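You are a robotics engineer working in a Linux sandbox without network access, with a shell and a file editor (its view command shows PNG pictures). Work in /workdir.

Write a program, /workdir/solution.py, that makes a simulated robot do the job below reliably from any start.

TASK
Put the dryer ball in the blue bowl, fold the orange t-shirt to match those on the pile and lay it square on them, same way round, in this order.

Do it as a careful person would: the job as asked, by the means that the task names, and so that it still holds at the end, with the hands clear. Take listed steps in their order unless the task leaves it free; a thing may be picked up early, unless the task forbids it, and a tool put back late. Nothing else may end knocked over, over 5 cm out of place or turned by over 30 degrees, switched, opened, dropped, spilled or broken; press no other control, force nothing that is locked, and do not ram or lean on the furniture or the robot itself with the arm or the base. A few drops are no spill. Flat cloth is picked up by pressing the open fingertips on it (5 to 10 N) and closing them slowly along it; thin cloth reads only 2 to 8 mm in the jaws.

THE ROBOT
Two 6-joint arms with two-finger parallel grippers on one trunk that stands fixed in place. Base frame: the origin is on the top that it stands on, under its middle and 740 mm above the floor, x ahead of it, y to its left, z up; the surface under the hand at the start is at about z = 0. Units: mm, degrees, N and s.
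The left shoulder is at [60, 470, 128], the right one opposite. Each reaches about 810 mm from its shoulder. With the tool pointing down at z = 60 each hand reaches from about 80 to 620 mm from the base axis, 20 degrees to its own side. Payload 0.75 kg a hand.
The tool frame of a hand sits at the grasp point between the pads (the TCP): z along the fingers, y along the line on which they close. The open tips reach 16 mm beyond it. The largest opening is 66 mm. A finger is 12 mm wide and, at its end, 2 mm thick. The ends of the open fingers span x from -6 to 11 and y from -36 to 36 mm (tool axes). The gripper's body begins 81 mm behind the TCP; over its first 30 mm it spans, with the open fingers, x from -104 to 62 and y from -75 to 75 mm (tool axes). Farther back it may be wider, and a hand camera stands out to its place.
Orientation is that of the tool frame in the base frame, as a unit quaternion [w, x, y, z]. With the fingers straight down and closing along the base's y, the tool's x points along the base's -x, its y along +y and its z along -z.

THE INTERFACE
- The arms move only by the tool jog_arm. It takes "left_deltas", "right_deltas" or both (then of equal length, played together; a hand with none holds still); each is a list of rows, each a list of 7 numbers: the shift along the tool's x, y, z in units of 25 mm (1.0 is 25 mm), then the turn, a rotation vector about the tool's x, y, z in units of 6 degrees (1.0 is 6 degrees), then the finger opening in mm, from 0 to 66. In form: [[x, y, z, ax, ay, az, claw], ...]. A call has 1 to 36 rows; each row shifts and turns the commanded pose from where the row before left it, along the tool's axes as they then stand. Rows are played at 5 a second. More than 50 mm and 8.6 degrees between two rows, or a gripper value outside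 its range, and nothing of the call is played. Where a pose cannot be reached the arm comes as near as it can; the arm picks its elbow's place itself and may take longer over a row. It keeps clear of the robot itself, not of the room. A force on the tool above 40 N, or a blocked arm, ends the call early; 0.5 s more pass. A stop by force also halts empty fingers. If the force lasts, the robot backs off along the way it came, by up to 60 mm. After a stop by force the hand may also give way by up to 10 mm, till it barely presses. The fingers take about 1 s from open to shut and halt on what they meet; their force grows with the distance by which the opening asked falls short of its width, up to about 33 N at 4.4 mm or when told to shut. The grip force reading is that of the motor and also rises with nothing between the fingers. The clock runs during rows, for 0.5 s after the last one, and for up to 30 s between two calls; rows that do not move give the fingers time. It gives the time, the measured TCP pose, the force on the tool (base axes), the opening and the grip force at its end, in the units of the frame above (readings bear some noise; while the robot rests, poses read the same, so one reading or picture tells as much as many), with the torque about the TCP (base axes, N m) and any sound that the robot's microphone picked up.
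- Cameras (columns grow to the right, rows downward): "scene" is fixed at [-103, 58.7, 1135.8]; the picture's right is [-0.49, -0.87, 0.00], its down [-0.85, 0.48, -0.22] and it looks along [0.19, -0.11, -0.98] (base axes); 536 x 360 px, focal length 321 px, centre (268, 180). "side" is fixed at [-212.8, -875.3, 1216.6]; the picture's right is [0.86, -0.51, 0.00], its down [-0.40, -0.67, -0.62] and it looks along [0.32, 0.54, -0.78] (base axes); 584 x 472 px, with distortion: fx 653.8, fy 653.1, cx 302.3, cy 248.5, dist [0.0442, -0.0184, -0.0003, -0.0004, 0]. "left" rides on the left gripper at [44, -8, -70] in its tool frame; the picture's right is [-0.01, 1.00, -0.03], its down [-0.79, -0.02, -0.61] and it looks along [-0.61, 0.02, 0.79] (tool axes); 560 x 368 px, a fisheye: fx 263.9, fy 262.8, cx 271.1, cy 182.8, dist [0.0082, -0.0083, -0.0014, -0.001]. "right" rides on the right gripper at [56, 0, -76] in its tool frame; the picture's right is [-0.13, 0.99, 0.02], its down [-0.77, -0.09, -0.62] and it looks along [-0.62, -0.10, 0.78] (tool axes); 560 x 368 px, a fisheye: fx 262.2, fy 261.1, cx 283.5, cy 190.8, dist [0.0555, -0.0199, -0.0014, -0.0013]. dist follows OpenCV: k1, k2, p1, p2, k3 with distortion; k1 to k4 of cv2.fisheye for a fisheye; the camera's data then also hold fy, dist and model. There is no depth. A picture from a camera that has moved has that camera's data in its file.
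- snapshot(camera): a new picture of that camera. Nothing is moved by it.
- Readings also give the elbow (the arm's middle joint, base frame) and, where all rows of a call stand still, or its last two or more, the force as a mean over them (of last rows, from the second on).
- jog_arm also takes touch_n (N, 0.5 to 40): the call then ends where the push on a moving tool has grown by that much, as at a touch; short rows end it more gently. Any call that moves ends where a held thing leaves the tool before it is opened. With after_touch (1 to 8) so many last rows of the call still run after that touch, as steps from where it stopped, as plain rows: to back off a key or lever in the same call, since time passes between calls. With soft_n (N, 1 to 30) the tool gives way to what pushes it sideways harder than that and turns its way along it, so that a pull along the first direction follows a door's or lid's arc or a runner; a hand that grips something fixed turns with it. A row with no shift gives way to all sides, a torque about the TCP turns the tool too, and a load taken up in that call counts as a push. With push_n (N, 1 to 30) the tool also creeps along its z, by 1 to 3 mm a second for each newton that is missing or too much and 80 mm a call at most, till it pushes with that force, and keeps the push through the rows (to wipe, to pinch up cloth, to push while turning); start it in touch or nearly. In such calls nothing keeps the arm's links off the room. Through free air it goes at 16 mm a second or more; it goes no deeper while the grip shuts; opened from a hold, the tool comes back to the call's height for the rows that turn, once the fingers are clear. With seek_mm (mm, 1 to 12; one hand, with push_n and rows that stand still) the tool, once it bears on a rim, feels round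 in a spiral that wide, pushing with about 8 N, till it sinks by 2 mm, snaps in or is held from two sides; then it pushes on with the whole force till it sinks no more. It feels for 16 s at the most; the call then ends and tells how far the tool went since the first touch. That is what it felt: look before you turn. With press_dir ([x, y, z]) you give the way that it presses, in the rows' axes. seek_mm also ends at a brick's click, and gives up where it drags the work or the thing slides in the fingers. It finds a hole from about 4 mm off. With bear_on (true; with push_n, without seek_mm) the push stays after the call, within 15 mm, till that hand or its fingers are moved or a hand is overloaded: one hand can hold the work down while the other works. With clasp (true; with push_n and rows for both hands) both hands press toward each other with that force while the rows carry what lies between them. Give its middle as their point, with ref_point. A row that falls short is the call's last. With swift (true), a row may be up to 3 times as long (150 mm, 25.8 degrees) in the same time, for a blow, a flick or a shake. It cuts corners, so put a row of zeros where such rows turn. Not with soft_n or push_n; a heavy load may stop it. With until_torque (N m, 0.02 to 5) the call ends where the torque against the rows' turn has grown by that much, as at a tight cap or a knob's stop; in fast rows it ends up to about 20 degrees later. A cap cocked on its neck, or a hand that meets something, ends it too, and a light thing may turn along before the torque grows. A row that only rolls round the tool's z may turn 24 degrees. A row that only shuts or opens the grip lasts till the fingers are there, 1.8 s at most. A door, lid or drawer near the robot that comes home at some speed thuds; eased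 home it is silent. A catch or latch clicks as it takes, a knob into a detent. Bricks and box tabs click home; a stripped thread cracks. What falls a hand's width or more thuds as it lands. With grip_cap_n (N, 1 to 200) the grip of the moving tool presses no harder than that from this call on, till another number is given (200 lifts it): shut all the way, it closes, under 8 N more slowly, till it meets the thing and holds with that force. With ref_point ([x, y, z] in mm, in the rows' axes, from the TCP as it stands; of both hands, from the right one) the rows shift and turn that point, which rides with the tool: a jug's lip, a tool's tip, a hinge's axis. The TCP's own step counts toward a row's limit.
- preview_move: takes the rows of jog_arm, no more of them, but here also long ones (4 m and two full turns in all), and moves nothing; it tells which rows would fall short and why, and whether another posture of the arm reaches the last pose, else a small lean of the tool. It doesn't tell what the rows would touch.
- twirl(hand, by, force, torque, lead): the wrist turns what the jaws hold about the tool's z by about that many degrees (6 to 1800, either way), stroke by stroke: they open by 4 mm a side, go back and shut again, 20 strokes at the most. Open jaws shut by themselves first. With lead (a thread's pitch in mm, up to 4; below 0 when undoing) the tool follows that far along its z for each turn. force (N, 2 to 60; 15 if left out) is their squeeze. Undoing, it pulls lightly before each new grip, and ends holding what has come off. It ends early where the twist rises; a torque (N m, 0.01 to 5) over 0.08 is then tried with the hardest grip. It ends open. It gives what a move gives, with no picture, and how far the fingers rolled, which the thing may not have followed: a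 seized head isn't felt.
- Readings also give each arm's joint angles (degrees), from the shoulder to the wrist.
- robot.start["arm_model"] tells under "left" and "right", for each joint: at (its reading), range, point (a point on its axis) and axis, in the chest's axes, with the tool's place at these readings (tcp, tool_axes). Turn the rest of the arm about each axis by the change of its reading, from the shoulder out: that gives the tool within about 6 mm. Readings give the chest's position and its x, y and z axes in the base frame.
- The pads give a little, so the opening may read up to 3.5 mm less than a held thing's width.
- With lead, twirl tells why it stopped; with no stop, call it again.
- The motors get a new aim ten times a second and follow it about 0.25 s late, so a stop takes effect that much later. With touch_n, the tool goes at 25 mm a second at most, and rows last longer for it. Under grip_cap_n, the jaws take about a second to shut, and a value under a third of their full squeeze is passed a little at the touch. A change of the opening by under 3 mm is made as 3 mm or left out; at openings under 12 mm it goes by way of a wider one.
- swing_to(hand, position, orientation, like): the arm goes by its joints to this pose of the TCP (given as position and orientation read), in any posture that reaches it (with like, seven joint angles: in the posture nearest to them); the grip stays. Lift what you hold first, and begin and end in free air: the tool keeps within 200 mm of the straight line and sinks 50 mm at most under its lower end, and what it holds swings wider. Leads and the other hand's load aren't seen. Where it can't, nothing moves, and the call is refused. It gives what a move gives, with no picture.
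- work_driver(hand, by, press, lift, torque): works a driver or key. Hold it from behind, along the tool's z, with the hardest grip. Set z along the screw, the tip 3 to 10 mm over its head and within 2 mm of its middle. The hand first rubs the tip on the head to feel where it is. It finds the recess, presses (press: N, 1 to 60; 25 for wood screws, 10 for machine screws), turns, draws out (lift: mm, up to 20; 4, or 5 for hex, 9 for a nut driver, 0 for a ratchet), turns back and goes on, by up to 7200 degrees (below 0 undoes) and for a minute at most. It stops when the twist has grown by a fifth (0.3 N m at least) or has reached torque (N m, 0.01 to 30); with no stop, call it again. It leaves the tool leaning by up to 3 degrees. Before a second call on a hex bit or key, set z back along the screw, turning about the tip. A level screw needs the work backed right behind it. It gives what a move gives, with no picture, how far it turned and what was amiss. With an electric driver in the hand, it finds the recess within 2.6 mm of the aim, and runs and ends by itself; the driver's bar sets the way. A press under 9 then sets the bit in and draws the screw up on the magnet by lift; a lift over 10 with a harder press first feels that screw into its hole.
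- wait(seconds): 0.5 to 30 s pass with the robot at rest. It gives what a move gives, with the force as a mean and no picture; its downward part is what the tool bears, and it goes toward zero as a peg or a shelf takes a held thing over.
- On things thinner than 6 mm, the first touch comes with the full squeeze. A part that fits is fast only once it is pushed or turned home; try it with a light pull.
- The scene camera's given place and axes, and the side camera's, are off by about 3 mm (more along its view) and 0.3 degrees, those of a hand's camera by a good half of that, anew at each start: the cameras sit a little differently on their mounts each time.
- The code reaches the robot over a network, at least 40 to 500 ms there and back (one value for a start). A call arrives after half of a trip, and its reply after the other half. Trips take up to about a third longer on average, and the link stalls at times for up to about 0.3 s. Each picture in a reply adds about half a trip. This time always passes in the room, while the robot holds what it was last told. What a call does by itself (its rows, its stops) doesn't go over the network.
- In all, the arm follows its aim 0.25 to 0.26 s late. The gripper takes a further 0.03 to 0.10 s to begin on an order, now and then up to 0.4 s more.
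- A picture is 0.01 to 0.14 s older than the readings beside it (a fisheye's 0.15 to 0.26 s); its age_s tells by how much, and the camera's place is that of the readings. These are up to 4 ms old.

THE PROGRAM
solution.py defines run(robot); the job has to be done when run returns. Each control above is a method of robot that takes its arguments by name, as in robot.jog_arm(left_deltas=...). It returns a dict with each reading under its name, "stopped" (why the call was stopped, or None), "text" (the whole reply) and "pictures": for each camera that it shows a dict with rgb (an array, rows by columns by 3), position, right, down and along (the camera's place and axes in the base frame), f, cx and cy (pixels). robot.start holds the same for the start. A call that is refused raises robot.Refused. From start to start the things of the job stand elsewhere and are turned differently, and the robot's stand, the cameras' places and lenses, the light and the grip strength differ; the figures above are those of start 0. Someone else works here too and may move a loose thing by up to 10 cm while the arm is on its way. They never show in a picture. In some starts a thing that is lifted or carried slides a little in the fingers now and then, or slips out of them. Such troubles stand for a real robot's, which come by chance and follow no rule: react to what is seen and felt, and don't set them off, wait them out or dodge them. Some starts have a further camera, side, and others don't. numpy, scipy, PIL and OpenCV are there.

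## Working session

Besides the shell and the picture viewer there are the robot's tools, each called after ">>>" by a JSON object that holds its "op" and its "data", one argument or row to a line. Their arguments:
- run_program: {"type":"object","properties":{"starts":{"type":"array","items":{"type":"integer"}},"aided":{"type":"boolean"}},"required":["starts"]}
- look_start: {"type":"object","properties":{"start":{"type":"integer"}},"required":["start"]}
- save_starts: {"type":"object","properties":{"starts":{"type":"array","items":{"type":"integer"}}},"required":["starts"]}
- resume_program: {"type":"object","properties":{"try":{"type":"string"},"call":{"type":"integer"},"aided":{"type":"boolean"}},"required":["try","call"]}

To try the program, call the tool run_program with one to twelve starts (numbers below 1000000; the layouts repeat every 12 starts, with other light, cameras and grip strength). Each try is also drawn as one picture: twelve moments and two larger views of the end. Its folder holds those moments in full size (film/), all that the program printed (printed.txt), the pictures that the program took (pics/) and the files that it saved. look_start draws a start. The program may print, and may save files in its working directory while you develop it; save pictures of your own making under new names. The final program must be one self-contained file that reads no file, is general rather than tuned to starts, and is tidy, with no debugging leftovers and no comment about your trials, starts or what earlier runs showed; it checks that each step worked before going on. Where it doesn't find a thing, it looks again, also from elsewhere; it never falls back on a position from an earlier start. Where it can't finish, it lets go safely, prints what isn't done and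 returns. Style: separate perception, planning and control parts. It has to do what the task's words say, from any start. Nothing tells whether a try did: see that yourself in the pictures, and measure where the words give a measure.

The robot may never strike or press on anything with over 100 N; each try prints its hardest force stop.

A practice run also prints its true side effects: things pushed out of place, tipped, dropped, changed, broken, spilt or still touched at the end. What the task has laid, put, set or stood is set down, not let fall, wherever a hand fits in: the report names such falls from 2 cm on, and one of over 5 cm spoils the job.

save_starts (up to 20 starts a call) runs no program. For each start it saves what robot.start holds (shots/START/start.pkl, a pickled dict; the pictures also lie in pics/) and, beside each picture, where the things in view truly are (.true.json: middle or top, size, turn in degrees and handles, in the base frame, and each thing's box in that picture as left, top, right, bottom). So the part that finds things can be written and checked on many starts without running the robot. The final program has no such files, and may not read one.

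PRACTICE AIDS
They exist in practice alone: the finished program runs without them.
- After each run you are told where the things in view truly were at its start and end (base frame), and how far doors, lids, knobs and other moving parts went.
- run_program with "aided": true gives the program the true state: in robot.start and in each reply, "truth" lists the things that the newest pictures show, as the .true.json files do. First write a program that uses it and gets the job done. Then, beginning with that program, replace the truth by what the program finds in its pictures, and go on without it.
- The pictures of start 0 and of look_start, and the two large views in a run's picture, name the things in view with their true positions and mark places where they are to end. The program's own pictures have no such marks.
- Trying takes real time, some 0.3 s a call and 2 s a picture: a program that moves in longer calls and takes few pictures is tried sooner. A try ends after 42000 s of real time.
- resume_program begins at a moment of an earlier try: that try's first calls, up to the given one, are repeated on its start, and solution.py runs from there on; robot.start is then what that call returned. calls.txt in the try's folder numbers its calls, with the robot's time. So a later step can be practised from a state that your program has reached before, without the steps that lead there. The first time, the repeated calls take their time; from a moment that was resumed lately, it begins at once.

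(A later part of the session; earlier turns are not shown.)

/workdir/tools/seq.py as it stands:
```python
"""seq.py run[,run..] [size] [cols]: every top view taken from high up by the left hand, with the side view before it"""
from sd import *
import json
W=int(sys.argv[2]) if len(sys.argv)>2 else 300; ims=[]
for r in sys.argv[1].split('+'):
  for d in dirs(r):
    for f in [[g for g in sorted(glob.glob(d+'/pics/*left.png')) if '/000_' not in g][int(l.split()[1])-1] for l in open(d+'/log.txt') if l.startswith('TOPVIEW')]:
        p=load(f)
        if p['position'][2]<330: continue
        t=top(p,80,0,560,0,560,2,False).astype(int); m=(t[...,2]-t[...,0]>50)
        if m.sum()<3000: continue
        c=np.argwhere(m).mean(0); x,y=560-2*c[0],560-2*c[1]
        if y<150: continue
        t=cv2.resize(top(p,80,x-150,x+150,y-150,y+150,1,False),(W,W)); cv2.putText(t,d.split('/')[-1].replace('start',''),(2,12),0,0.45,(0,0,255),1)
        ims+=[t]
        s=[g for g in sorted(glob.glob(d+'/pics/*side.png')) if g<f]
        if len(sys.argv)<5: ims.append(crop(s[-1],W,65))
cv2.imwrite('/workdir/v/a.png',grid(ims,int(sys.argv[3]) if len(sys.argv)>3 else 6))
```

>>> {"op": "run_program", "data": {
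  "starts": [360,361,362,363,364,365,366,367,368,369,370,371]
}}

```text
start 360: the program ran to its end; ended at 438 s after 267 calls; force stops 0; side effects: none; picture: runs/054_start360/film.png
truly, at the start (base frame, mm): dryer ball middle [100.0, 258.0, 27.0], turned 71.0 degrees; blue bowl top [272.0, -494.0, 3.0], turned 97.0 degrees; orange t-shirt middle [270.0, -110.0, 20.0], its own corners (two of the hem, then the upper outer ends) [[311.0, -109.0, 2.0], [319.0, -85.0, 1.0], [238.0, -19.0, 1.0], [392.0, -172.0, 1.0]], the middle of its top edge [281.0, -158.0, 1.0], 28% lying open; enamel bowl middle [272.0, -494.0, 19.0], turned 97.0 degrees; folded t-shirt middle [336.0, 383.0, 51.0], turned 91.0 degrees; folded t-shirt middle [328.0, 375.0, 30.0], turned 92.0 degrees; folded t-shirt middle [334.0, 384.0, 10.0], turned 89.0 degrees
truly, at the end (base frame, mm): dryer ball middle [274.0, -487.0, 31.0], turned -18.0 degrees; blue bowl top [272.0, -494.0, 3.0], turned 97.0 degrees; orange t-shirt middle [350.0, 370.0, 76.0], its own corners (two of the hem, then the upper outer ends) [[274.0, 355.0, 72.0], [268.0, 373.0, 74.0], [353.0, 305.0, 87.0], [310.0, 430.0, 72.0]], the middle of its top edge [238.0, 364.0, 63.0], 25% lying open; folded t-shirt middle [335.0, 377.0, 51.0], turned 94.0 degrees; enamel bowl middle [272.0, -494.0, 19.0], turned 97.0 degrees; folded t-shirt middle [328.0, 366.0, 30.0], turned 95.0 degrees; folded t-shirt middle [334.0, 372.0, 10.0], turned 92.0 degrees; side brush middle [265.0, 832.0, 41.0], turned 88.0 degrees; side brush middle [105.0, 838.0, 41.0], turned 88.0 degrees

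start 361: the program ran to its end; ended at 366 s after 233 calls; force stops 0; side effects: none; picture: runs/054_start361/film.png
truly, at the start (base frame, mm): dryer ball middle [56.0, 201.0, 26.0], turned -123.0 degrees; blue bowl top [237.0, -402.0, 3.0], turned 83.0 degrees; orange t-shirt middle [157.0, -86.0, 20.0], its own corners (two of the hem, then the upper outer ends) [[199.0, -91.0, 2.0], [209.0, -69.0, 0.0], [139.0, 9.0, 0.0], [269.0, -166.0, 1.0]], the middle of its top edge [161.0, -135.0, 0.0], 28% lying open; enamel bowl middle [237.0, -402.0, 20.0], turned 83.0 degrees; folded t-shirt middle [291.0, 293.0, 51.0], turned 96.0 degrees; folded t-shirt middle [285.0, 283.0, 30.0], turned 97.0 degrees; folded t-shirt middle [289.0, 289.0, 9.0], turned 95.0 degrees; side brush middle [284.0, 767.0, 39.0], turned 84.0 degrees
truly, at the end (base frame, mm): dryer ball middle [238.0, -404.0, 30.0], turned -127.0 degrees; blue bowl top [237.0, -402.0, 3.0], turned 83.0 degrees; orange t-shirt middle [307.0, 289.0, 75.0], its own corners (two of the hem, then the upper outer ends) [[251.0, 270.0, 78.0], [242.0, 278.0, 76.0], [309.0, 249.0, 87.0], [263.0, 304.0, 74.0]], the middle of its top edge [198.0, 269.0, 63.0], 25% lying open; enamel bowl middle [237.0, -402.0, 20.0], turned 83.0 degrees; folded t-shirt middle [294.0, 292.0, 51.0], turned 98.0 degrees; folded t-shirt middle [288.0, 283.0, 30.0], turned 99.0 degrees; folded t-shirt middle [292.0, 286.0, 9.0], turned 96.0 degrees; side brush middle [284.0, 767.0, 39.0], turned 84.0 degrees; side brush middle [125.0, 784.0, 39.0], turned 84.0 degrees

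start 362: the program ran to its end; ended at 418 s after 266 calls; force stops 1, the hardest at 41 N; side effects: none; picture: runs/054_start362/film.png
truly, at the start (base frame, mm): dryer ball middle [105.0, 292.0, 21.0], turned 118.0 degrees; blue bowl top [294.0, -416.0, -2.0], turned 52.0 degrees; orange t-shirt middle [205.0, -49.0, 15.0], its own corners (two of the hem, then the upper outer ends) [[239.0, -72.0, -4.0], [259.0, -58.0, -4.0], [233.0, 43.0, -5.0], [267.0, -171.0, -4.0]], the middle of its top edge [185.0, -94.0, -5.0], 29% lying open; enamel bowl middle [294.0, -416.0, 13.0], turned 52.0 degrees; folded t-shirt middle [301.0, 358.0, 46.0], turned 93.0 degrees; folded t-shirt middle [294.0, 351.0, 25.0], turned 95.0 degrees; folded t-shirt middle [300.0, 360.0, 4.0], turned 92.0 degrees
truly, at the end (base frame, mm): dryer ball middle [285.0, -411.0, 25.0], turned 44.0 degrees; blue bowl top [294.0, -416.0, -2.0], turned 52.0 degrees; orange t-shirt middle [312.0, 351.0, 70.0], its own corners (two of the hem, then the upper outer ends) [[274.0, 330.0, 65.0], [240.0, 359.0, 69.0], [270.0, 338.0, 83.0], [263.0, 382.0, 74.0]], the middle of its top edge [213.0, 338.0, 58.0], 27% lying open; folded t-shirt middle [301.0, 354.0, 46.0], turned 97.0 degrees; enamel bowl middle [294.0, -416.0, 13.0], turned 52.0 degrees; folded t-shirt middle [295.0, 344.0, 25.0], turned 98.0 degrees; folded t-shirt middle [299.0, 350.0, 4.0], turned 95.0 degrees; side brush middle [196.0, 818.0, 36.0], turned 92.0 degrees

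start 363: the program ran to its end; ended at 398 s after 245 calls; force stops 0; side effects: none; picture: runs/054_start363/film.png
truly, at the start (base frame, mm): dryer ball middle [18.0, 328.0, 21.0], turned -59.0 degrees; blue bowl top [158.0, -292.0, 0.0], turned 103.0 degrees; orange t-shirt middle [242.0, -38.0, 17.0], its own corners (two of the hem, then the upper outer ends) [[281.0, -51.0, -1.0], [296.0, -32.0, -2.0], [244.0, 59.0, -3.0], [334.0, -139.0, -2.0]], the middle of its top edge [235.0, -86.0, -3.0], 29% lying open; folded t-shirt middle [233.0, 254.0, 48.0], turned 107.0 degrees; folded t-shirt middle [229.0, 243.0, 27.0], turned 108.0 degrees; folded t-shirt middle [232.0, 250.0, 6.0], turned 105.0 degrees; enamel bowl middle [158.0, -292.0, 17.0], turned 103.0 degrees
truly, at the end (base frame, mm): dryer ball middle [154.0, -294.0, 25.0], turned -95.0 degrees; blue bowl top [158.0, -292.0, 0.0], turned 103.0 degrees; orange t-shirt middle [248.0, 258.0, 72.0], its own corners (two of the hem, then the upper outer ends) [[180.0, 261.0, 78.0], [166.0, 272.0, 72.0], [226.0, 222.0, 81.0], [187.0, 239.0, 85.0]], the middle of its top edge [132.0, 235.0, 60.0], 27% lying open; folded t-shirt middle [233.0, 253.0, 48.0], turned 100.0 degrees; folded t-shirt middle [228.0, 243.0, 27.0], turned 102.0 degrees; folded t-shirt middle [232.0, 249.0, 6.0], turned 100.0 degrees; enamel bowl middle [158.0, -292.0, 17.0], turned 103.0 degrees; side brush middle [139.0, 863.0, 34.0], turned 95.0 degrees

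start 364: the program ran to its end; ended at 414 s after 250 calls; force stops 0; side effects: none; picture: runs/054_start364/film.png
truly, at the start (base frame, mm): dryer ball middle [73.0, 311.0, 24.0], turned 72.0 degrees; blue bowl top [357.0, -252.0, 4.0], turned 75.0 degrees; orange t-shirt middle [249.0, 45.0, 21.0], its own corners (two of the hem, then the upper outer ends) [[280.0, 17.0, 2.0], [301.0, 28.0, 1.0], [290.0, 132.0, 1.0], [293.0, -85.0, 2.0]], the middle of its top edge [224.0, 3.0, 1.0], 28% lying open; enamel bowl middle [357.0, -252.0, 20.0], turned 75.0 degrees; folded t-shirt middle [284.0, 332.0, 52.0], turned 89.0 degrees; folded t-shirt middle [276.0, 326.0, 31.0], turned 90.0 degrees; folded t-shirt middle [283.0, 334.0, 10.0], turned 88.0 degrees
truly, at the end (base frame, mm): dryer ball middle [355.0, -248.0, 27.0], turned 114.0 degrees; blue bowl top [357.0, -252.0, 4.0], turned 75.0 degrees; orange t-shirt middle [303.0, 334.0, 76.0], its own corners (two of the hem, then the upper outer ends) [[235.0, 331.0, 70.0], [235.0, 403.0, 67.0], [273.0, 350.0, 85.0], [239.0, 336.0, 83.0]], the middle of its top edge [183.0, 320.0, 64.0], 29% lying open; folded t-shirt middle [290.0, 331.0, 52.0], turned 87.0 degrees; folded t-shirt middle [283.0, 326.0, 31.0], turned 88.0 degrees; folded t-shirt middle [290.0, 330.0, 10.0], turned 86.0 degrees; enamel bowl middle [357.0, -252.0, 20.0], turned 75.0 degrees

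start 365: the program ran to its end; ended at 339 s after 225 calls; force stops 0; side effects: none; picture: runs/054_start365/film.png
truly, at the start (base frame, mm): dryer ball middle [72.0, 268.0, 24.0], turned 17.0 degrees; blue bowl top [266.0, -323.0, 2.0], turned 69.0 degrees; orange t-shirt middle [296.0, -90.0, 18.0], its own corners (two of the hem, then the upper outer ends) [[328.0, -117.0, 0.0], [349.0, -104.0, -1.0], [333.0, -1.0, -1.0], [346.0, -218.0, -1.0]], the middle of its top edge [272.0, -133.0, -1.0], 29% lying open; enamel bowl middle [266.0, -323.0, 17.0], turned 69.0 degrees; folded t-shirt middle [307.0, 313.0, 50.0], turned 84.0 degrees; folded t-shirt middle [301.0, 312.0, 28.0], turned 85.0 degrees; folded t-shirt middle [308.0, 320.0, 8.0], turned 82.0 degrees
truly, at the end (base frame, mm): dryer ball middle [259.0, -322.0, 27.0], turned -25.0 degrees; blue bowl top [266.0, -323.0, 2.0], turned 69.0 degrees; orange t-shirt middle [319.0, 296.0, 73.0], its own corners (two of the hem, then the upper outer ends) [[244.0, 291.0, 65.0], [246.0, 327.0, 70.0], [293.0, 267.0, 83.0], [260.0, 273.0, 79.0]], the middle of its top edge [213.0, 313.0, 63.0], 27% lying open; folded t-shirt middle [306.0, 309.0, 50.0], turned 86.0 degrees; folded t-shirt middle [302.0, 307.0, 28.0], turned 86.0 degrees; enamel bowl middle [266.0, -323.0, 17.0], turned 69.0 degrees; folded t-shirt middle [308.0, 313.0, 8.0], turned 84.0 degrees; side brush middle [228.0, 834.0, 35.0], turned 89.0 degrees

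start 366: the program ran to its end; ended at 366 s after 229 calls; force stops 0; side effects: none; picture: runs/054_start366/film.png
truly, at the start (base frame, mm): dryer ball middle [23.0, 187.0, 17.0], turned -88.0 degrees; blue bowl top [364.0, -310.0, -6.0], turned 94.0 degrees; orange t-shirt middle [180.0, -134.0, 11.0], its own corners (two of the hem, then the upper outer ends) [[211.0, -162.0, -7.0], [232.0, -150.0, -8.0], [219.0, -46.0, -9.0], [226.0, -264.0, -8.0]], the middle of its top edge [155.0, -177.0, -8.0], 28% lying open; enamel bowl middle [364.0, -310.0, 11.0], turned 94.0 degrees; folded t-shirt middle [313.0, 358.0, 42.0], turned 102.0 degrees; folded t-shirt middle [307.0, 350.0, 21.0], turned 103.0 degrees; folded t-shirt middle [311.0, 355.0, 0.0], turned 100.0 degrees
truly, at the end (base frame, mm): dryer ball middle [361.0, -303.0, 21.0], turned -121.0 degrees; blue bowl top [365.0, -307.0, -6.0], turned 98.0 degrees; orange t-shirt middle [321.0, 359.0, 66.0], its own corners (two of the hem, then the upper outer ends) [[245.0, 330.0, 64.0], [241.0, 352.0, 62.0], [295.0, 337.0, 77.0], [281.0, 398.0, 62.0]], the middle of its top edge [203.0, 335.0, 54.0], 26% lying open; folded t-shirt middle [312.0, 357.0, 42.0], turned 101.0 degrees; folded t-shirt middle [307.0, 348.0, 21.0], turned 102.0 degrees; folded t-shirt middle [311.0, 349.0, 0.0], turned 99.0 degrees; enamel bowl middle [365.0, -307.0, 11.0], turned 98.0 degrees; side brush middle [273.0, 803.0, 33.0], turned 87.0 degrees; side brush middle [114.0, 812.0, 33.0], turned 87.0 degrees

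start 367: the program ran to its end; ended at 453 s after 248 calls; force stops 0; side effects: none; picture: runs/054_start367/film.png
truly, at the start (base frame, mm): dryer ball middle [33.0, 269.0, 16.0], turned -140.0 degrees; blue bowl top [150.0, -222.0, -6.0], turned 103.0 degrees; orange t-shirt middle [242.0, 55.0, 11.0], its own corners (two of the hem, then the upper outer ends) [[281.0, 40.0, -7.0], [297.0, 59.0, -8.0], [248.0, 151.0, -9.0], [330.0, -50.0, -8.0]], the middle of its top edge [233.0, 7.0, -8.0], 29% lying open; enamel bowl middle [150.0, -222.0, 9.0], turned 103.0 degrees; folded t-shirt middle [318.0, 385.0, 42.0], turned 100.0 degrees; folded t-shirt middle [312.0, 374.0, 21.0], turned 101.0 degrees; folded t-shirt middle [316.0, 382.0, 0.0], turned 98.0 degrees
truly, at the end (base frame, mm): dryer ball middle [149.0, -225.0, 20.0], turned -135.0 degrees; blue bowl top [150.0, -223.0, -6.0], turned 104.0 degrees; orange t-shirt middle [320.0, 379.0, 67.0], its own corners (two of the hem, then the upper outer ends) [[263.0, 319.0, 59.0], [248.0, 377.0, 62.0], [308.0, 326.0, 69.0], [265.0, 429.0, 62.0]], the middle of its top edge [200.0, 365.0, 52.0], 27% lying open; folded t-shirt middle [315.0, 378.0, 42.0], turned 103.0 degrees; folded t-shirt middle [310.0, 368.0, 21.0], turned 104.0 degrees; folded t-shirt middle [314.0, 372.0, 0.0], turned 102.0 degrees; enamel bowl middle [150.0, -223.0, 9.0], turned 104.0 degrees

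start 368: the program ran to its end; ended at 443 s after 261 calls; force stops 0; side effects: none; picture: runs/054_start368/film.png
truly, at the start (base frame, mm): dryer ball middle [11.0, 204.0, 25.0], turned -77.0 degrees; blue bowl top [224.0, -253.0, 3.0], turned 101.0 degrees; orange t-shirt middle [243.0, 22.0, 20.0], its own corners (two of the hem, then the upper outer ends) [[284.0, 13.0, 1.0], [297.0, 34.0, 0.0], [236.0, 118.0, 0.0], [346.0, -69.0, 1.0]], the middle of its top edge [242.0, -27.0, 0.0], 29% lying open; enamel bowl middle [224.0, -253.0, 19.0], turned 101.0 degrees; folded t-shirt middle [305.0, 393.0, 51.0], turned 89.0 degrees; folded t-shirt middle [297.0, 386.0, 30.0], turned 90.0 degrees; folded t-shirt middle [305.0, 394.0, 9.0], turned 88.0 degrees
truly, at the end (base frame, mm): dryer ball middle [213.0, -249.0, 29.0], turned -81.0 degrees; blue bowl top [222.0, -250.0, 3.0], turned 104.0 degrees; orange t-shirt middle [309.0, 369.0, 74.0], its own corners (two of the hem, then the upper outer ends) [[241.0, 303.0, 68.0], [239.0, 394.0, 74.0], [296.0, 370.0, 80.0], [248.0, 366.0, 74.0]], the middle of its top edge [212.0, 378.0, 63.0], 27% lying open; folded t-shirt middle [303.0, 383.0, 51.0], turned 89.0 degrees; folded t-shirt middle [295.0, 376.0, 30.0], turned 90.0 degrees; folded t-shirt middle [302.0, 381.0, 9.0], turned 88.0 degrees; enamel bowl middle [222.0, -250.0, 19.0], turned 104.0 degrees; side brush middle [245.0, 907.0, 40.0], turned 88.0 degrees
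Not done: leaving the pile in its place (the left hand cannot reach [ 226. -692.  130.]).

start 369: the program ran to its end; ended at 361 s after 226 calls; force stops 0; side effects: none; picture: runs/054_start369/film.png
truly, at the start (base frame, mm): dryer ball middle [-4.0, 279.0, 23.0], turned 82.0 degrees; blue bowl top [240.0, -349.0, 2.0], turned 61.0 degrees; orange t-shirt middle [230.0, 13.0, 19.0], its own corners (two of the hem, then the upper outer ends) [[270.0, 0.0, 1.0], [285.0, 20.0, -1.0], [231.0, 109.0, -1.0], [325.0, -87.0, 0.0]], the middle of its top edge [225.0, -36.0, -1.0], 29% lying open; folded t-shirt middle [204.0, 274.0, 50.0], turned 92.0 degrees; folded t-shirt middle [196.0, 268.0, 29.0], turned 93.0 degrees; folded t-shirt middle [204.0, 277.0, 8.0], turned 90.0 degrees; enamel bowl middle [240.0, -349.0, 18.0], turned 61.0 degrees
truly, at the end (base frame, mm): dryer ball middle [243.0, -348.0, 27.0], turned 57.0 degrees; blue bowl top [240.0, -349.0, 2.0], turned 61.0 degrees; orange t-shirt middle [217.0, 277.0, 73.0], its own corners (two of the hem, then the upper outer ends) [[138.0, 257.0, 63.0], [156.0, 336.0, 64.0], [198.0, 284.0, 83.0], [164.0, 258.0, 81.0]], the middle of its top edge [100.0, 255.0, 64.0], 29% lying open; enamel bowl middle [240.0, -349.0, 18.0], turned 61.0 degrees; folded t-shirt middle [203.0, 273.0, 50.0], turned 92.0 degrees; folded t-shirt middle [196.0, 267.0, 29.0], turned 93.0 degrees; folded t-shirt middle [203.0, 276.0, 8.0], turned 90.0 degrees; side brush middle [192.0, 840.0, 39.0], turned 91.0 degrees
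Not done: squaring the t-shirt up on the pile (the folded t-shirt's edges do not match the pile's).

start 370: the program ran to its end; ended at 395 s after 221 calls; force stops 0; side effects: none; picture: runs/054_start370/film.png
truly, at the start (base frame, mm): dryer ball middle [-5.0, 331.0, 19.0], turned 40.0 degrees; blue bowl top [257.0, -308.0, -2.0], turned 53.0 degrees; orange t-shirt middle [179.0, -21.0, 15.0], its own corners (two of the hem, then the upper outer ends) [[221.0, -27.0, -3.0], [232.0, -6.0, -4.0], [165.0, 74.0, -5.0], [289.0, -104.0, -4.0]], the middle of its top edge [182.0, -70.0, -4.0], 29% lying open; folded t-shirt middle [281.0, 317.0, 46.0], turned 80.0 degrees; folded t-shirt middle [275.0, 320.0, 25.0], turned 81.0 degrees; enamel bowl middle [257.0, -308.0, 15.0], turned 53.0 degrees; folded t-shirt middle [282.0, 324.0, 4.0], turned 79.0 degrees
truly, at the end (base frame, mm): dryer ball middle [258.0, -306.0, 23.0], turned 56.0 degrees; blue bowl top [257.0, -308.0, -2.0], turned 53.0 degrees; orange t-shirt middle [295.0, 311.0, 71.0], its own corners (two of the hem, then the upper outer ends) [[212.0, 302.0, 66.0], [215.0, 326.0, 64.0], [273.0, 259.0, 73.0], [277.0, 365.0, 66.0]], the middle of its top edge [180.0, 325.0, 64.0], 26% lying open; folded t-shirt middle [281.0, 317.0, 46.0], turned 80.0 degrees; folded t-shirt middle [275.0, 320.0, 25.0], turned 81.0 degrees; folded t-shirt middle [282.0, 324.0, 4.0], turned 79.0 degrees; enamel bowl middle [257.0, -308.0, 15.0], turned 53.0 degrees; side brush middle [211.0, 829.0, 36.0], turned 90.0 degrees

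start 371: the program ran to its end; ended at 398 s after 240 calls; force stops 0; side effects: none; picture: runs/054_start371/film.png
truly, at the start (base frame, mm): dryer ball middle [52.0, 163.0, 23.0], turned 119.0 degrees; blue bowl top [221.0, -325.0, 0.0], turned 64.0 degrees; orange t-shirt middle [160.0, -83.0, 17.0], its own corners (two of the hem, then the upper outer ends) [[192.0, -110.0, -1.0], [213.0, -98.0, -3.0], [197.0, 6.0, -3.0], [210.0, -211.0, -2.0]], the middle of its top edge [136.0, -127.0, -3.0], 29% lying open; enamel bowl middle [221.0, -325.0, 17.0], turned 64.0 degrees; folded t-shirt middle [272.0, 296.0, 48.0], turned 105.0 degrees; folded t-shirt middle [267.0, 287.0, 27.0], turned 106.0 degrees; folded t-shirt middle [271.0, 292.0, 6.0], turned 104.0 degrees
truly, at the end (base frame, mm): dryer ball middle [221.0, -322.0, 27.0], turned 89.0 degrees; blue bowl top [221.0, -325.0, 0.0], turned 64.0 degrees; orange t-shirt middle [275.0, 290.0, 72.0], its own corners (two of the hem, then the upper outer ends) [[212.0, 248.0, 68.0], [206.0, 285.0, 67.0], [271.0, 234.0, 71.0], [231.0, 346.0, 67.0]], the middle of its top edge [159.0, 265.0, 58.0], 26% lying open; folded t-shirt middle [273.0, 294.0, 48.0], turned 104.0 degrees; enamel bowl middle [221.0, -325.0, 17.0], turned 64.0 degrees; folded t-shirt middle [268.0, 285.0, 27.0], turned 105.0 degrees; folded t-shirt middle [272.0, 289.0, 6.0], turned 103.0 degrees; side brush middle [192.0, 838.0, 34.0], turned 91.0 degrees
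```

```bash
cd /workdir; tools/sum 054; cd tools; rm -f ../v/a.png; python seq.py 054 300 6 1; tail -25 ../runs/054_start368/printed.txt | cut -c1-220
```

```text
360 L234 W179 -> L226 W187 a2 [-1 -2] MISS;
361 L233 W173 -> L224 W191 a2 [2 0]
362 L235 W188 -> L223 W191 a-3 [ 3 -10] final L225 W191 a-1 [ 0 -3] SETBACK ( 4 (right hand): the force on the tool passed its limit at 41 N (;MISS;
363 L231 W181 -> L230 W185 a-1 [3 3]
364 L243 W194 -> L230 W205 a5 [-5 10] final L233 W211 a4 [-3 2]
365 L238 W188 -> L227 W191 a-3 [ 0 -6]
366 L233 W175 -> L228 W181 a-0 [-1 2]
367 L243 W178 -> L239 W193 a2 [-14 5] final L246 W194 a-1 [-8 3]
368 Not done: leaving the pile in its place (the left hand cannot reach [ 226. -692. 130.]). L235 W196 -> L220 W199 a-1 [-6 -6] SETBACK the left hand cannot reach [ 227. -692. 130.] ['slide_pile', 'trav;SETBACK the left hand cannot reach [ 226. -692. 130.] ['slide_pile', 'trav;
369 Not done: squaring the t-shirt up on the pile (the folded t-shirt's edges do not match the pile's). L241 W193 -> L226 W213 a3 [4 9] final L226 W216 a6 [2 6] SETBACK the folded t-shirt's edges do not match the pile's ['run', 'attempt;
370 L233 W177 -> L230 W189 a1 [-2 0]
371 L238 W175 -> L237 W190 a0 [-10 -1]
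Not done: leaving the pile in its place (the left hand cannot reach [ 226. -692.  130.]).
```

View /workdir/v/a.png

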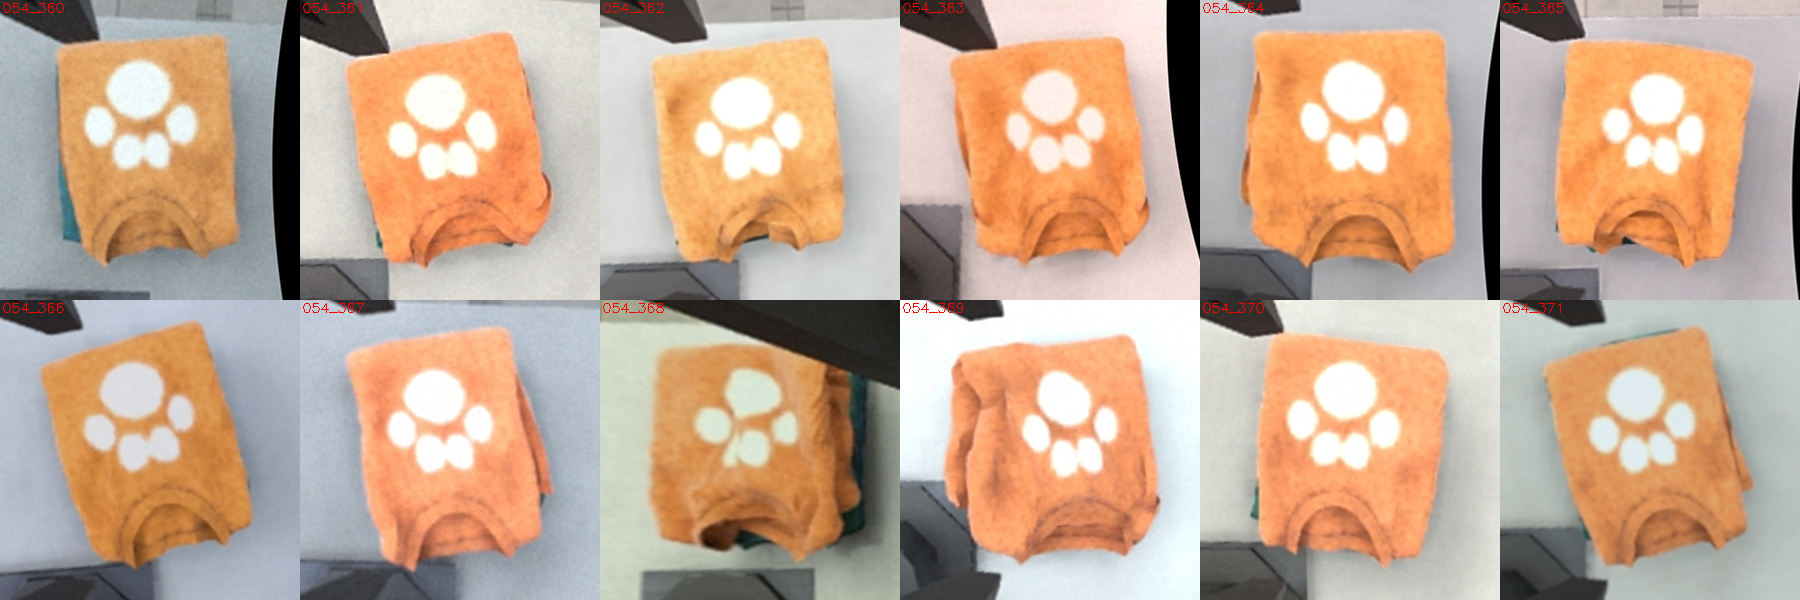

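```bash
cd /workdir; ls runs/054_start368 | head; tail -32 runs/054_start368/calls.txt | cut -c1-260; tail -30 runs/054_start368/log.txt | cut -c1-220
```

```text
calls.txt
film
film.png
log.txt
pics
printed.txt
solution.py
st
230 379.5 s jog_arm
231 380.3 s jog_arm
232 381.1 s jog_arm
233 381.9 s jog_arm
234 382.7 s jog_arm
235 387.9 s jog_arm
236 391.7 s jog_arm
237 391.8 s snapshot
238 395.3 s jog_arm
239 395.4 s snapshot
240 398.9 s jog_arm
241 402.5 s jog_arm
242 402.6 s snapshot
243 406.1 s jog_arm
244 406.4 s snapshot
245 410.0 s jog_arm
246 410.1 s snapshot
247 413.6 s jog_arm
248 417.2 s jog_arm
249 417.3 s snapshot
250 420.8 s jog_arm
251 421.1 s snapshot
252 424.8 s jog_arm
253 424.9 s snapshot
254 428.5 s jog_arm
255 428.6 s snapshot
256 432.1 s jog_arm
257 432.2 s snapshot
258 435.7 s jog_arm
259 439.4 s jog_arm
260 439.5 s snapshot
261 443.0 s jog_arm
[232 381s/1631] slide_pile/feel_table l[284 161 5] e[1 0 4] F[ 1 -1 4] w14.0 L27
[233 382s/1631] slide_pile/feel_table l[284 162 3] e[1 0 6] F[ 1 -2 7] w13.9 L27
[234 383s/1632] slide_pile/feel_table l[284 162 3] e[1 0 9] F[ 0 -2 14] w13.7 L27
[235 388s/1682] put_pile_back/slide_pile l[324 250 21] e[-1 3 1] F[-3 6 0] w65.5 L27
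[236 392s/1685] put_pile_back/slide_pile l[338 500 194] e[-2 0 -4] F[-4 -1 -4] w65.5 L1
[238 395s/1688] locate_stacked_shirt/look_at_shirt r[ 236 -436 367] e[ 0 -4 -3] F[ 1 1 -4] w65.7 L19
[240 399s/1691] look_at_shirt/park r[ 340 -497 201] e[-1 2 3] F[0 1 3] w65.7 L1
[241 402s/1693] locate_stacked_shirt/look_at_shirt r[ 220 -405 370] e[ 0 -3 0] F[ 1 1 -4] w65.7 L20
[243 406s/1696] look_at_shirt/park r[ 339 -500 201] e[-1 0 3] F[1 0 3] w65.7 L1
STACKED L399 W59 a12 [  87 -862]
shift -930.2854678183179
SETBACK the left hand cannot reach [ 227. -692.  130.] ['slide_pile', 'travel', 'move', '_legs']
NOTE free_hands ove     legs = {hand: self._legs(hand, path) for hand, path in paths.items()}                   ~~~~~~~~~~^^^^^^^^^^^^   File "solution.py", line 1308, in _legs     raise Setback(f"the {hand} hand cannot 
[245 410s/1700] locate_stacked_shirt/look_at_shirt r[ 236 -434 367] e[ 0 -2 -3] F[ 1 0 -4] w65.7 L19
[247 414s/1703] look_at_shirt/park r[ 339 -502 202] e[-1 -2 4] F[1 0 4] w65.7 L1
[248 417s/1705] locate_stacked_shirt/look_at_shirt r[ 219 -406 367] e[-1 -3 -3] F[ 0 2 -4] w65.7 L19
[250 421s/1708] look_at_shirt/park r[ 339 -501 201] e[-1 -1 3] F[0 0 4] w65.7 L1
STACKED L399 W59 a-1 [-5 -7]
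shift -930.7534369950398
SETBACK the left hand cannot reach [ 226. -692.  130.] ['slide_pile', 'travel', 'move', '_legs']
NOTE free_hands ove     legs = {hand: self._legs(hand, path) for hand, path in paths.items()}                   ~~~~~~~~~~^^^^^^^^^^^^   File "solution.py", line 1308, in _legs     raise Setback(f"the {hand} hand cannot 
[252 425s/1712] go/final l[204 43 349] e[ 0 8 -1] F[-3 9 -8] w65.5 L20
TOPVIEW 18
[254 428s/1715] look_at_shirt/park l[336 501 201] e[-4 1 3] F[1 0 3] w65.5 L1
[256 432s/1718] locate_stacked_shirt/look_at_shirt r[ 235 -435 367] e[-1 -3 -3] F[ 0 1 -5] w65.7 L19
[258 436s/1721] look_at_shirt/park r[ 338 -501 201] e[-2 -1 3] F[0 1 4] w65.7 L1
[259 439s/1724] locate_stacked_shirt/look_at_shirt r[ 220 -405 366] e[ 0 -2 -4] F[ 1 1 -4] w65.7 L20
[261 443s/1728] look_at_shirt/park r[ 340 -500 201] e[0 0 3] F[0 1 3] w65.7 L1
STACKED L399 W59 a-1 [-5 -6]
PROF final L399 W59 a-1 [-5 -6]
```

```bash
cd /workdir; cat src/4_control.py
```

```text
# ======================================================================================
# Control
# ======================================================================================

ROWS_PER_SECOND, ROWS_PER_CALL = 5, 36
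SHIFT_UNIT, TURN_UNIT = 25.0, 6.0
LONGEST_SHIFT, LONGEST_TURN = 46.0, 8.3
JOINT_FRICTION = 11.0
# The angle by which an arm hangs below its command, about the shoulder.
SAG = 0.85
EASY_POSTURE = [0, 0, 0, 90, 0, 90, 0]


class Slip(Setback):
    """What the fingers held has left them."""


class Arm:
    """What is known of one arm: its last command, its readings and its calibration."""

    def __init__(self, hand, reply):
        self.hand = hand
        self.calibration = Calibration(hand)
        self.read(reply)
        self.adopt_reading()
        self.opening = min(self.width, WIDE_OPEN)

    def read(self, reply):
        w, x, y, z = reply[self.hand + "_orientation"]
        turn = Rotation.from_quat([x, y, z, w])
        self.reading = np.array(reply[self.hand + "_position"]) + turn.apply(TCP_TO_TIP), turn
        self.force = np.array(reply[self.hand + "_ft_force"], float)
        self.width = float(reply[self.hand + "_grip_width"])

    def adopt_reading(self):
        self.command = self.reading

    @property
    def tip(self):
        return self.calibration.corrected(*self.reading)[0]

    @property
    def goal(self):
        return Waypoint(*self.calibration.corrected(*self.raised(*self.command, -SAG)), self.opening)

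    @property
    def holds(self):
        return self.opening < 1 and self.width > 0.7

    @property
    def lag(self):
        """How far sideways the fingertips have come to rest from their goal."""
        return np.clip((self.tip - self.goal.tip)[:2], -6, 6)

    @property
    def stiffness(self):
        """Newtons for each mm by which the fingertips are commanded into the table."""
        return float(np.clip(1.2 * (510 / reach(self.hand, self.tip)) ** 2.5, 0.5, 4.0))

    def raised(self, tip, turn, angle):
        shoulder, spin = SHOULDER[self.hand], swung(angle, reach_bearing(self.hand, tip))
        return shoulder + spin.apply(tip - shoulder), spin * turn

    def command_for(self, tip, turn):
        """The pose to command for a true one, leaned as the reach demands; None if out of reach."""
        outward = reach_bearing(self.hand, tip)
        for lean in sorted(range(-40, 100, 2), key=abs):
            command = self.raised(*self.calibration.corrected(tip, swung(lean, outward) * turn, -1), SAG)
            if Posture(self.hand, *command).feasible():
                return command
        return None

    def rows_needed(self, command, speed, swift):
        shift = np.linalg.norm(command[0] - self.command[0])
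        turn = np.degrees((self.command[1].inv() * command[1]).magnitude())
        fewest = max(shift / LONGEST_SHIFT, turn / LONGEST_TURN) / (2 if swift else 1)
        return int(np.ceil(max(shift * ROWS_PER_SECOND / speed, fewest, 1)))

    def rows_to(self, command, opening, count):
        """Rows that lead evenly to a new command, which then counts as given."""
        (tip, turn), first_opening = self.command, self.opening
        stride = (command[0] - tip) / count
        spin = (turn.inv() * command[1]).as_rotvec(degrees=True) / count
        step = Rotation.from_rotvec(spin, degrees=True)
        rows = []
        for width in np.linspace(first_opening, opening, count + 1)[1:]:
            shift = turn.inv().apply(stride) + TCP_TO_TIP - step.apply(TCP_TO_TIP)
            rows.append(np.r_[shift / SHIFT_UNIT, spin / TURN_UNIT, width].tolist())
            turn = turn * step
        self.command, self.opening = command, opening
        return rows


class Rig:
    """The robot's two arms and its cameras."""

    def __init__(self, robot):
        self.robot = robot
        self.arms = {hand: Arm(hand, robot.start) for hand in HANDS}

    def picture(self, camera, outline=None, z=CLOTH_LEVEL, spread=2.5):
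        """A new picture. A hand camera first calibrates its arm on the shirt's outline, if given."""
        picture = Picture(self.robot.snapshot(camera=camera)["pictures"][camera])
        arm = self.arms.get(camera)
        if arm and outline:
            arm.calibration.observe_outline(*arm.reading, picture.position, shirt_edge_rays(picture),
                                            outline, z, spread)
        if arm:
            picture.displace(*arm.calibration.error(*arm.reading))
        return picture

    def fits(self, hand, waypoint):
        """Whether a hand clears the trunk there, both truly and as the robot itself reckons."""
        tip, turn, opening, _ = waypoint
        poses = (tip, turn), self.arms[hand].calibration.corrected(tip, turn, -1)
        return all(clears_trunk(hand, *pose, opening) for pose in poses)

    def travel(self, goals, height=TRAVEL_HEIGHT):
        self.move({hand: route(hand, self.arms[hand].goal, goal, height)
                   for hand, goal in goals.items()})

    def park(self):
        goals = {hand: parked(hand) for hand, arm in self.arms.items()
                 if np.linalg.norm(arm.tip - parked(hand).tip) > 30}
        if goals:
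            self.travel(goals)

    def swing_aside(self):
        """Park the empty, raised hands by their joints. Unlike rows, this bends a straightened arm."""
        for hand, arm in self.arms.items():
            if arm.holds or arm.tip[2] < TRAVEL_HEIGHT - 15:
                continue
            tip, turn = arm.command_for(*parked(hand)[:2])
            position, orientation = tip - turn.apply(TCP_TO_TIP), np.roll(turn.as_quat(), 1)
            with suppress(self.robot.Refused):
                reply = self.robot.swing_to(hand=hand, position=position.tolist(),
                                            orientation=orientation.tolist(), like=EASY_POSTURE)
                arm.read(reply)
                arm.command = arm.reading if reply["stopped"] else (tip, turn)

    def move(self, paths, **options):
        """Lead the hands through their waypoints, in step with each other."""
        rows = {hand: [] for hand in paths}
        legs = {hand: self._legs(hand, path) for hand, path in paths.items()}
        for index in range(max(map(len, legs.values()))):
            leg = {hand: own[min(index, len(own) - 1)] for hand, own in legs.items()}
            count = max(self.arms[hand].rows_needed(command, speed, options.get("swift"))
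                        for hand, (command, _, speed) in leg.items())
            for hand, (command, opening, _) in leg.items():
                rows[hand] += self.arms[hand].rows_to(command, opening, count)
        self._play(rows, options)

    def _legs(self, hand, path):
        arm = self.arms[hand]
        last, legs = arm.goal, []
        for waypoint in path:
            last = Waypoint(*(old if new is None else new for old, new in zip(last, waypoint)))
            command = arm.command_for(last.tip, last.turn)
            if command is None:
                raise Setback(f"the {hand} hand cannot reach {np.round(last.tip)}")
            legs.append((command, last.opening, last.speed))
        return legs

    def _play(self, rows, options):
        for first in range(0, max(map(len, rows.values())), ROWS_PER_CALL):
            part = {hand + "_deltas": own[first:first + ROWS_PER_CALL] for hand, own in rows.items()}
            try:
                reply = self.robot.jog_arm(**part, **options)
            except self.robot.Refused as refusal:
                reply = dict(self.robot.wait(seconds=0.5), stopped=str(refusal))
            for arm in self.arms.values():
                arm.read(reply)
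            if reply["stopped"] or "out of reach" in reply["text"]:
                for hand in rows:
                    self.arms[hand].adopt_reading()
                reason = reply["stopped"] or "out of reach"
                raise (Slip if "left the tool" in reason else Setback)(f"a move was cut short ({reason})")

    def press(self, spots, force):
        """Lower the fingertips to spots on a surface, whose height is roughly known, till they bear."""
        paths = {}
        for hand, spot in spots.items():
            arm = self.arms[hand]
            aim = spot[:2] - arm.lag
            paths[hand] = [Waypoint(at_height(aim, arm.goal.tip[2] - 4), speed=60),
                           Waypoint(at_height(aim, spot[2] + 12), speed=120),
                           Waypoint(at_height(aim, spot[2] - force / arm.stiffness), speed=50)]
        for _ in range(12):
            self.move(paths)
            paths = {}
            for hand in spots:
                arm = self.arms[hand]
                lack = force - arm.force[2]
                if not -7 < lack < 2.5:
                    deeper = lack / arm.stiffness + 1.5 * (lack > 0)
                    paths[hand] = [Waypoint(arm.goal.tip - deeper * UP)]
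            if not paths:
                return
        raise Setback("the fingertips did not come to rest on the surface")

    def feel_table(self, hand, spot, turn):
        """Touch the bare table gently, to learn its height for this arm."""
        arm = self.arms[hand]
        self.travel({hand: Waypoint(at_height(spot, 26), turn, 14.0)})
        idle = arm.force[2]
        lowest = turn.apply(list(product((-6, 6), (-9, 9), [0])))[:, 2].min()
        for z in np.arange(14.0 - lowest, -40.0, -min(4.0, 8 / arm.stiffness)):
            self.move({hand: [Waypoint(at_height(spot, z), speed=50)]})
            if arm.force[2] > idle + 6:
                return arm.calibration.observe_height(*arm.reading, -lowest)
        raise Setback("the table was not felt")

    def pinch(self, grips, force):
        """Press the open fingertips on the cloth and close them slowly along it."""
        self.press({hand: grip[0].tip + UP for hand, grip in grips.items()}, force)
        pressed = {hand: self.arms[hand].goal.tip - grip[0].tip for hand, grip in grips.items()}
        for _ in range(5):
            try:
                return self.move({hand: [step._replace(tip=step.tip + pressed[hand])
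                                         for step in grip[1:] + 2 * grip[-1:]
                                         if step.opening <= self.arms[hand].width]
                                  for hand, grip in grips.items()})
            except Slip:
                continue  # A ridge of cloth may pop out while the rest is being gathered.
        raise Setback("the fingers could not be shut on the cloth")

    def stroke(self, strokes, force=7.5):
        """Press the shut fingertips on a surface and draw them along it."""
        height = max(start.tip[2] for start, _ in strokes.values()) + 62
        above = {hand: Waypoint(at_height(start.tip, height), start.turn, 0.0)
                 for hand, (start, _) in strokes.items()}
        if all(np.linalg.norm(goal.tip - self.arms[hand].tip) < 90 for hand, goal in above.items()):
            self.move({hand: [goal._replace(speed=120)] for hand, goal in above.items()})
        else:
            self.travel(above)
        self.press({hand: start.tip for hand, (start, _) in strokes.items()}, force)
        self.move({hand: [end._replace(tip=self.arms[hand].goal.tip + end.tip - start.tip)]
                   for hand, (start, end) in strokes.items()})
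        self.move({hand: [Waypoint(at_height(self.arms[hand].tip, height), speed=120)] for hand in strokes})

    def let_go(self, hands):
        """Open the fingers just enough, so that they do not plough the cloth, and draw them off."""
        self.move({hand: [Waypoint(opening=24.0)] for hand in hands})
        paths = {}
        for hand in hands:
            tip, turn, *_ = self.arms[hand].goal
            eased = tip + JOINT_FRICTION / self.arms[hand].stiffness * UP
            paths[hand] = [Waypoint(eased)] + [Waypoint(eased + rise * UP - 25 * turn.apply(UP), speed=100)
                                               for rise in (15, 35)]
        self.move(paths)
```

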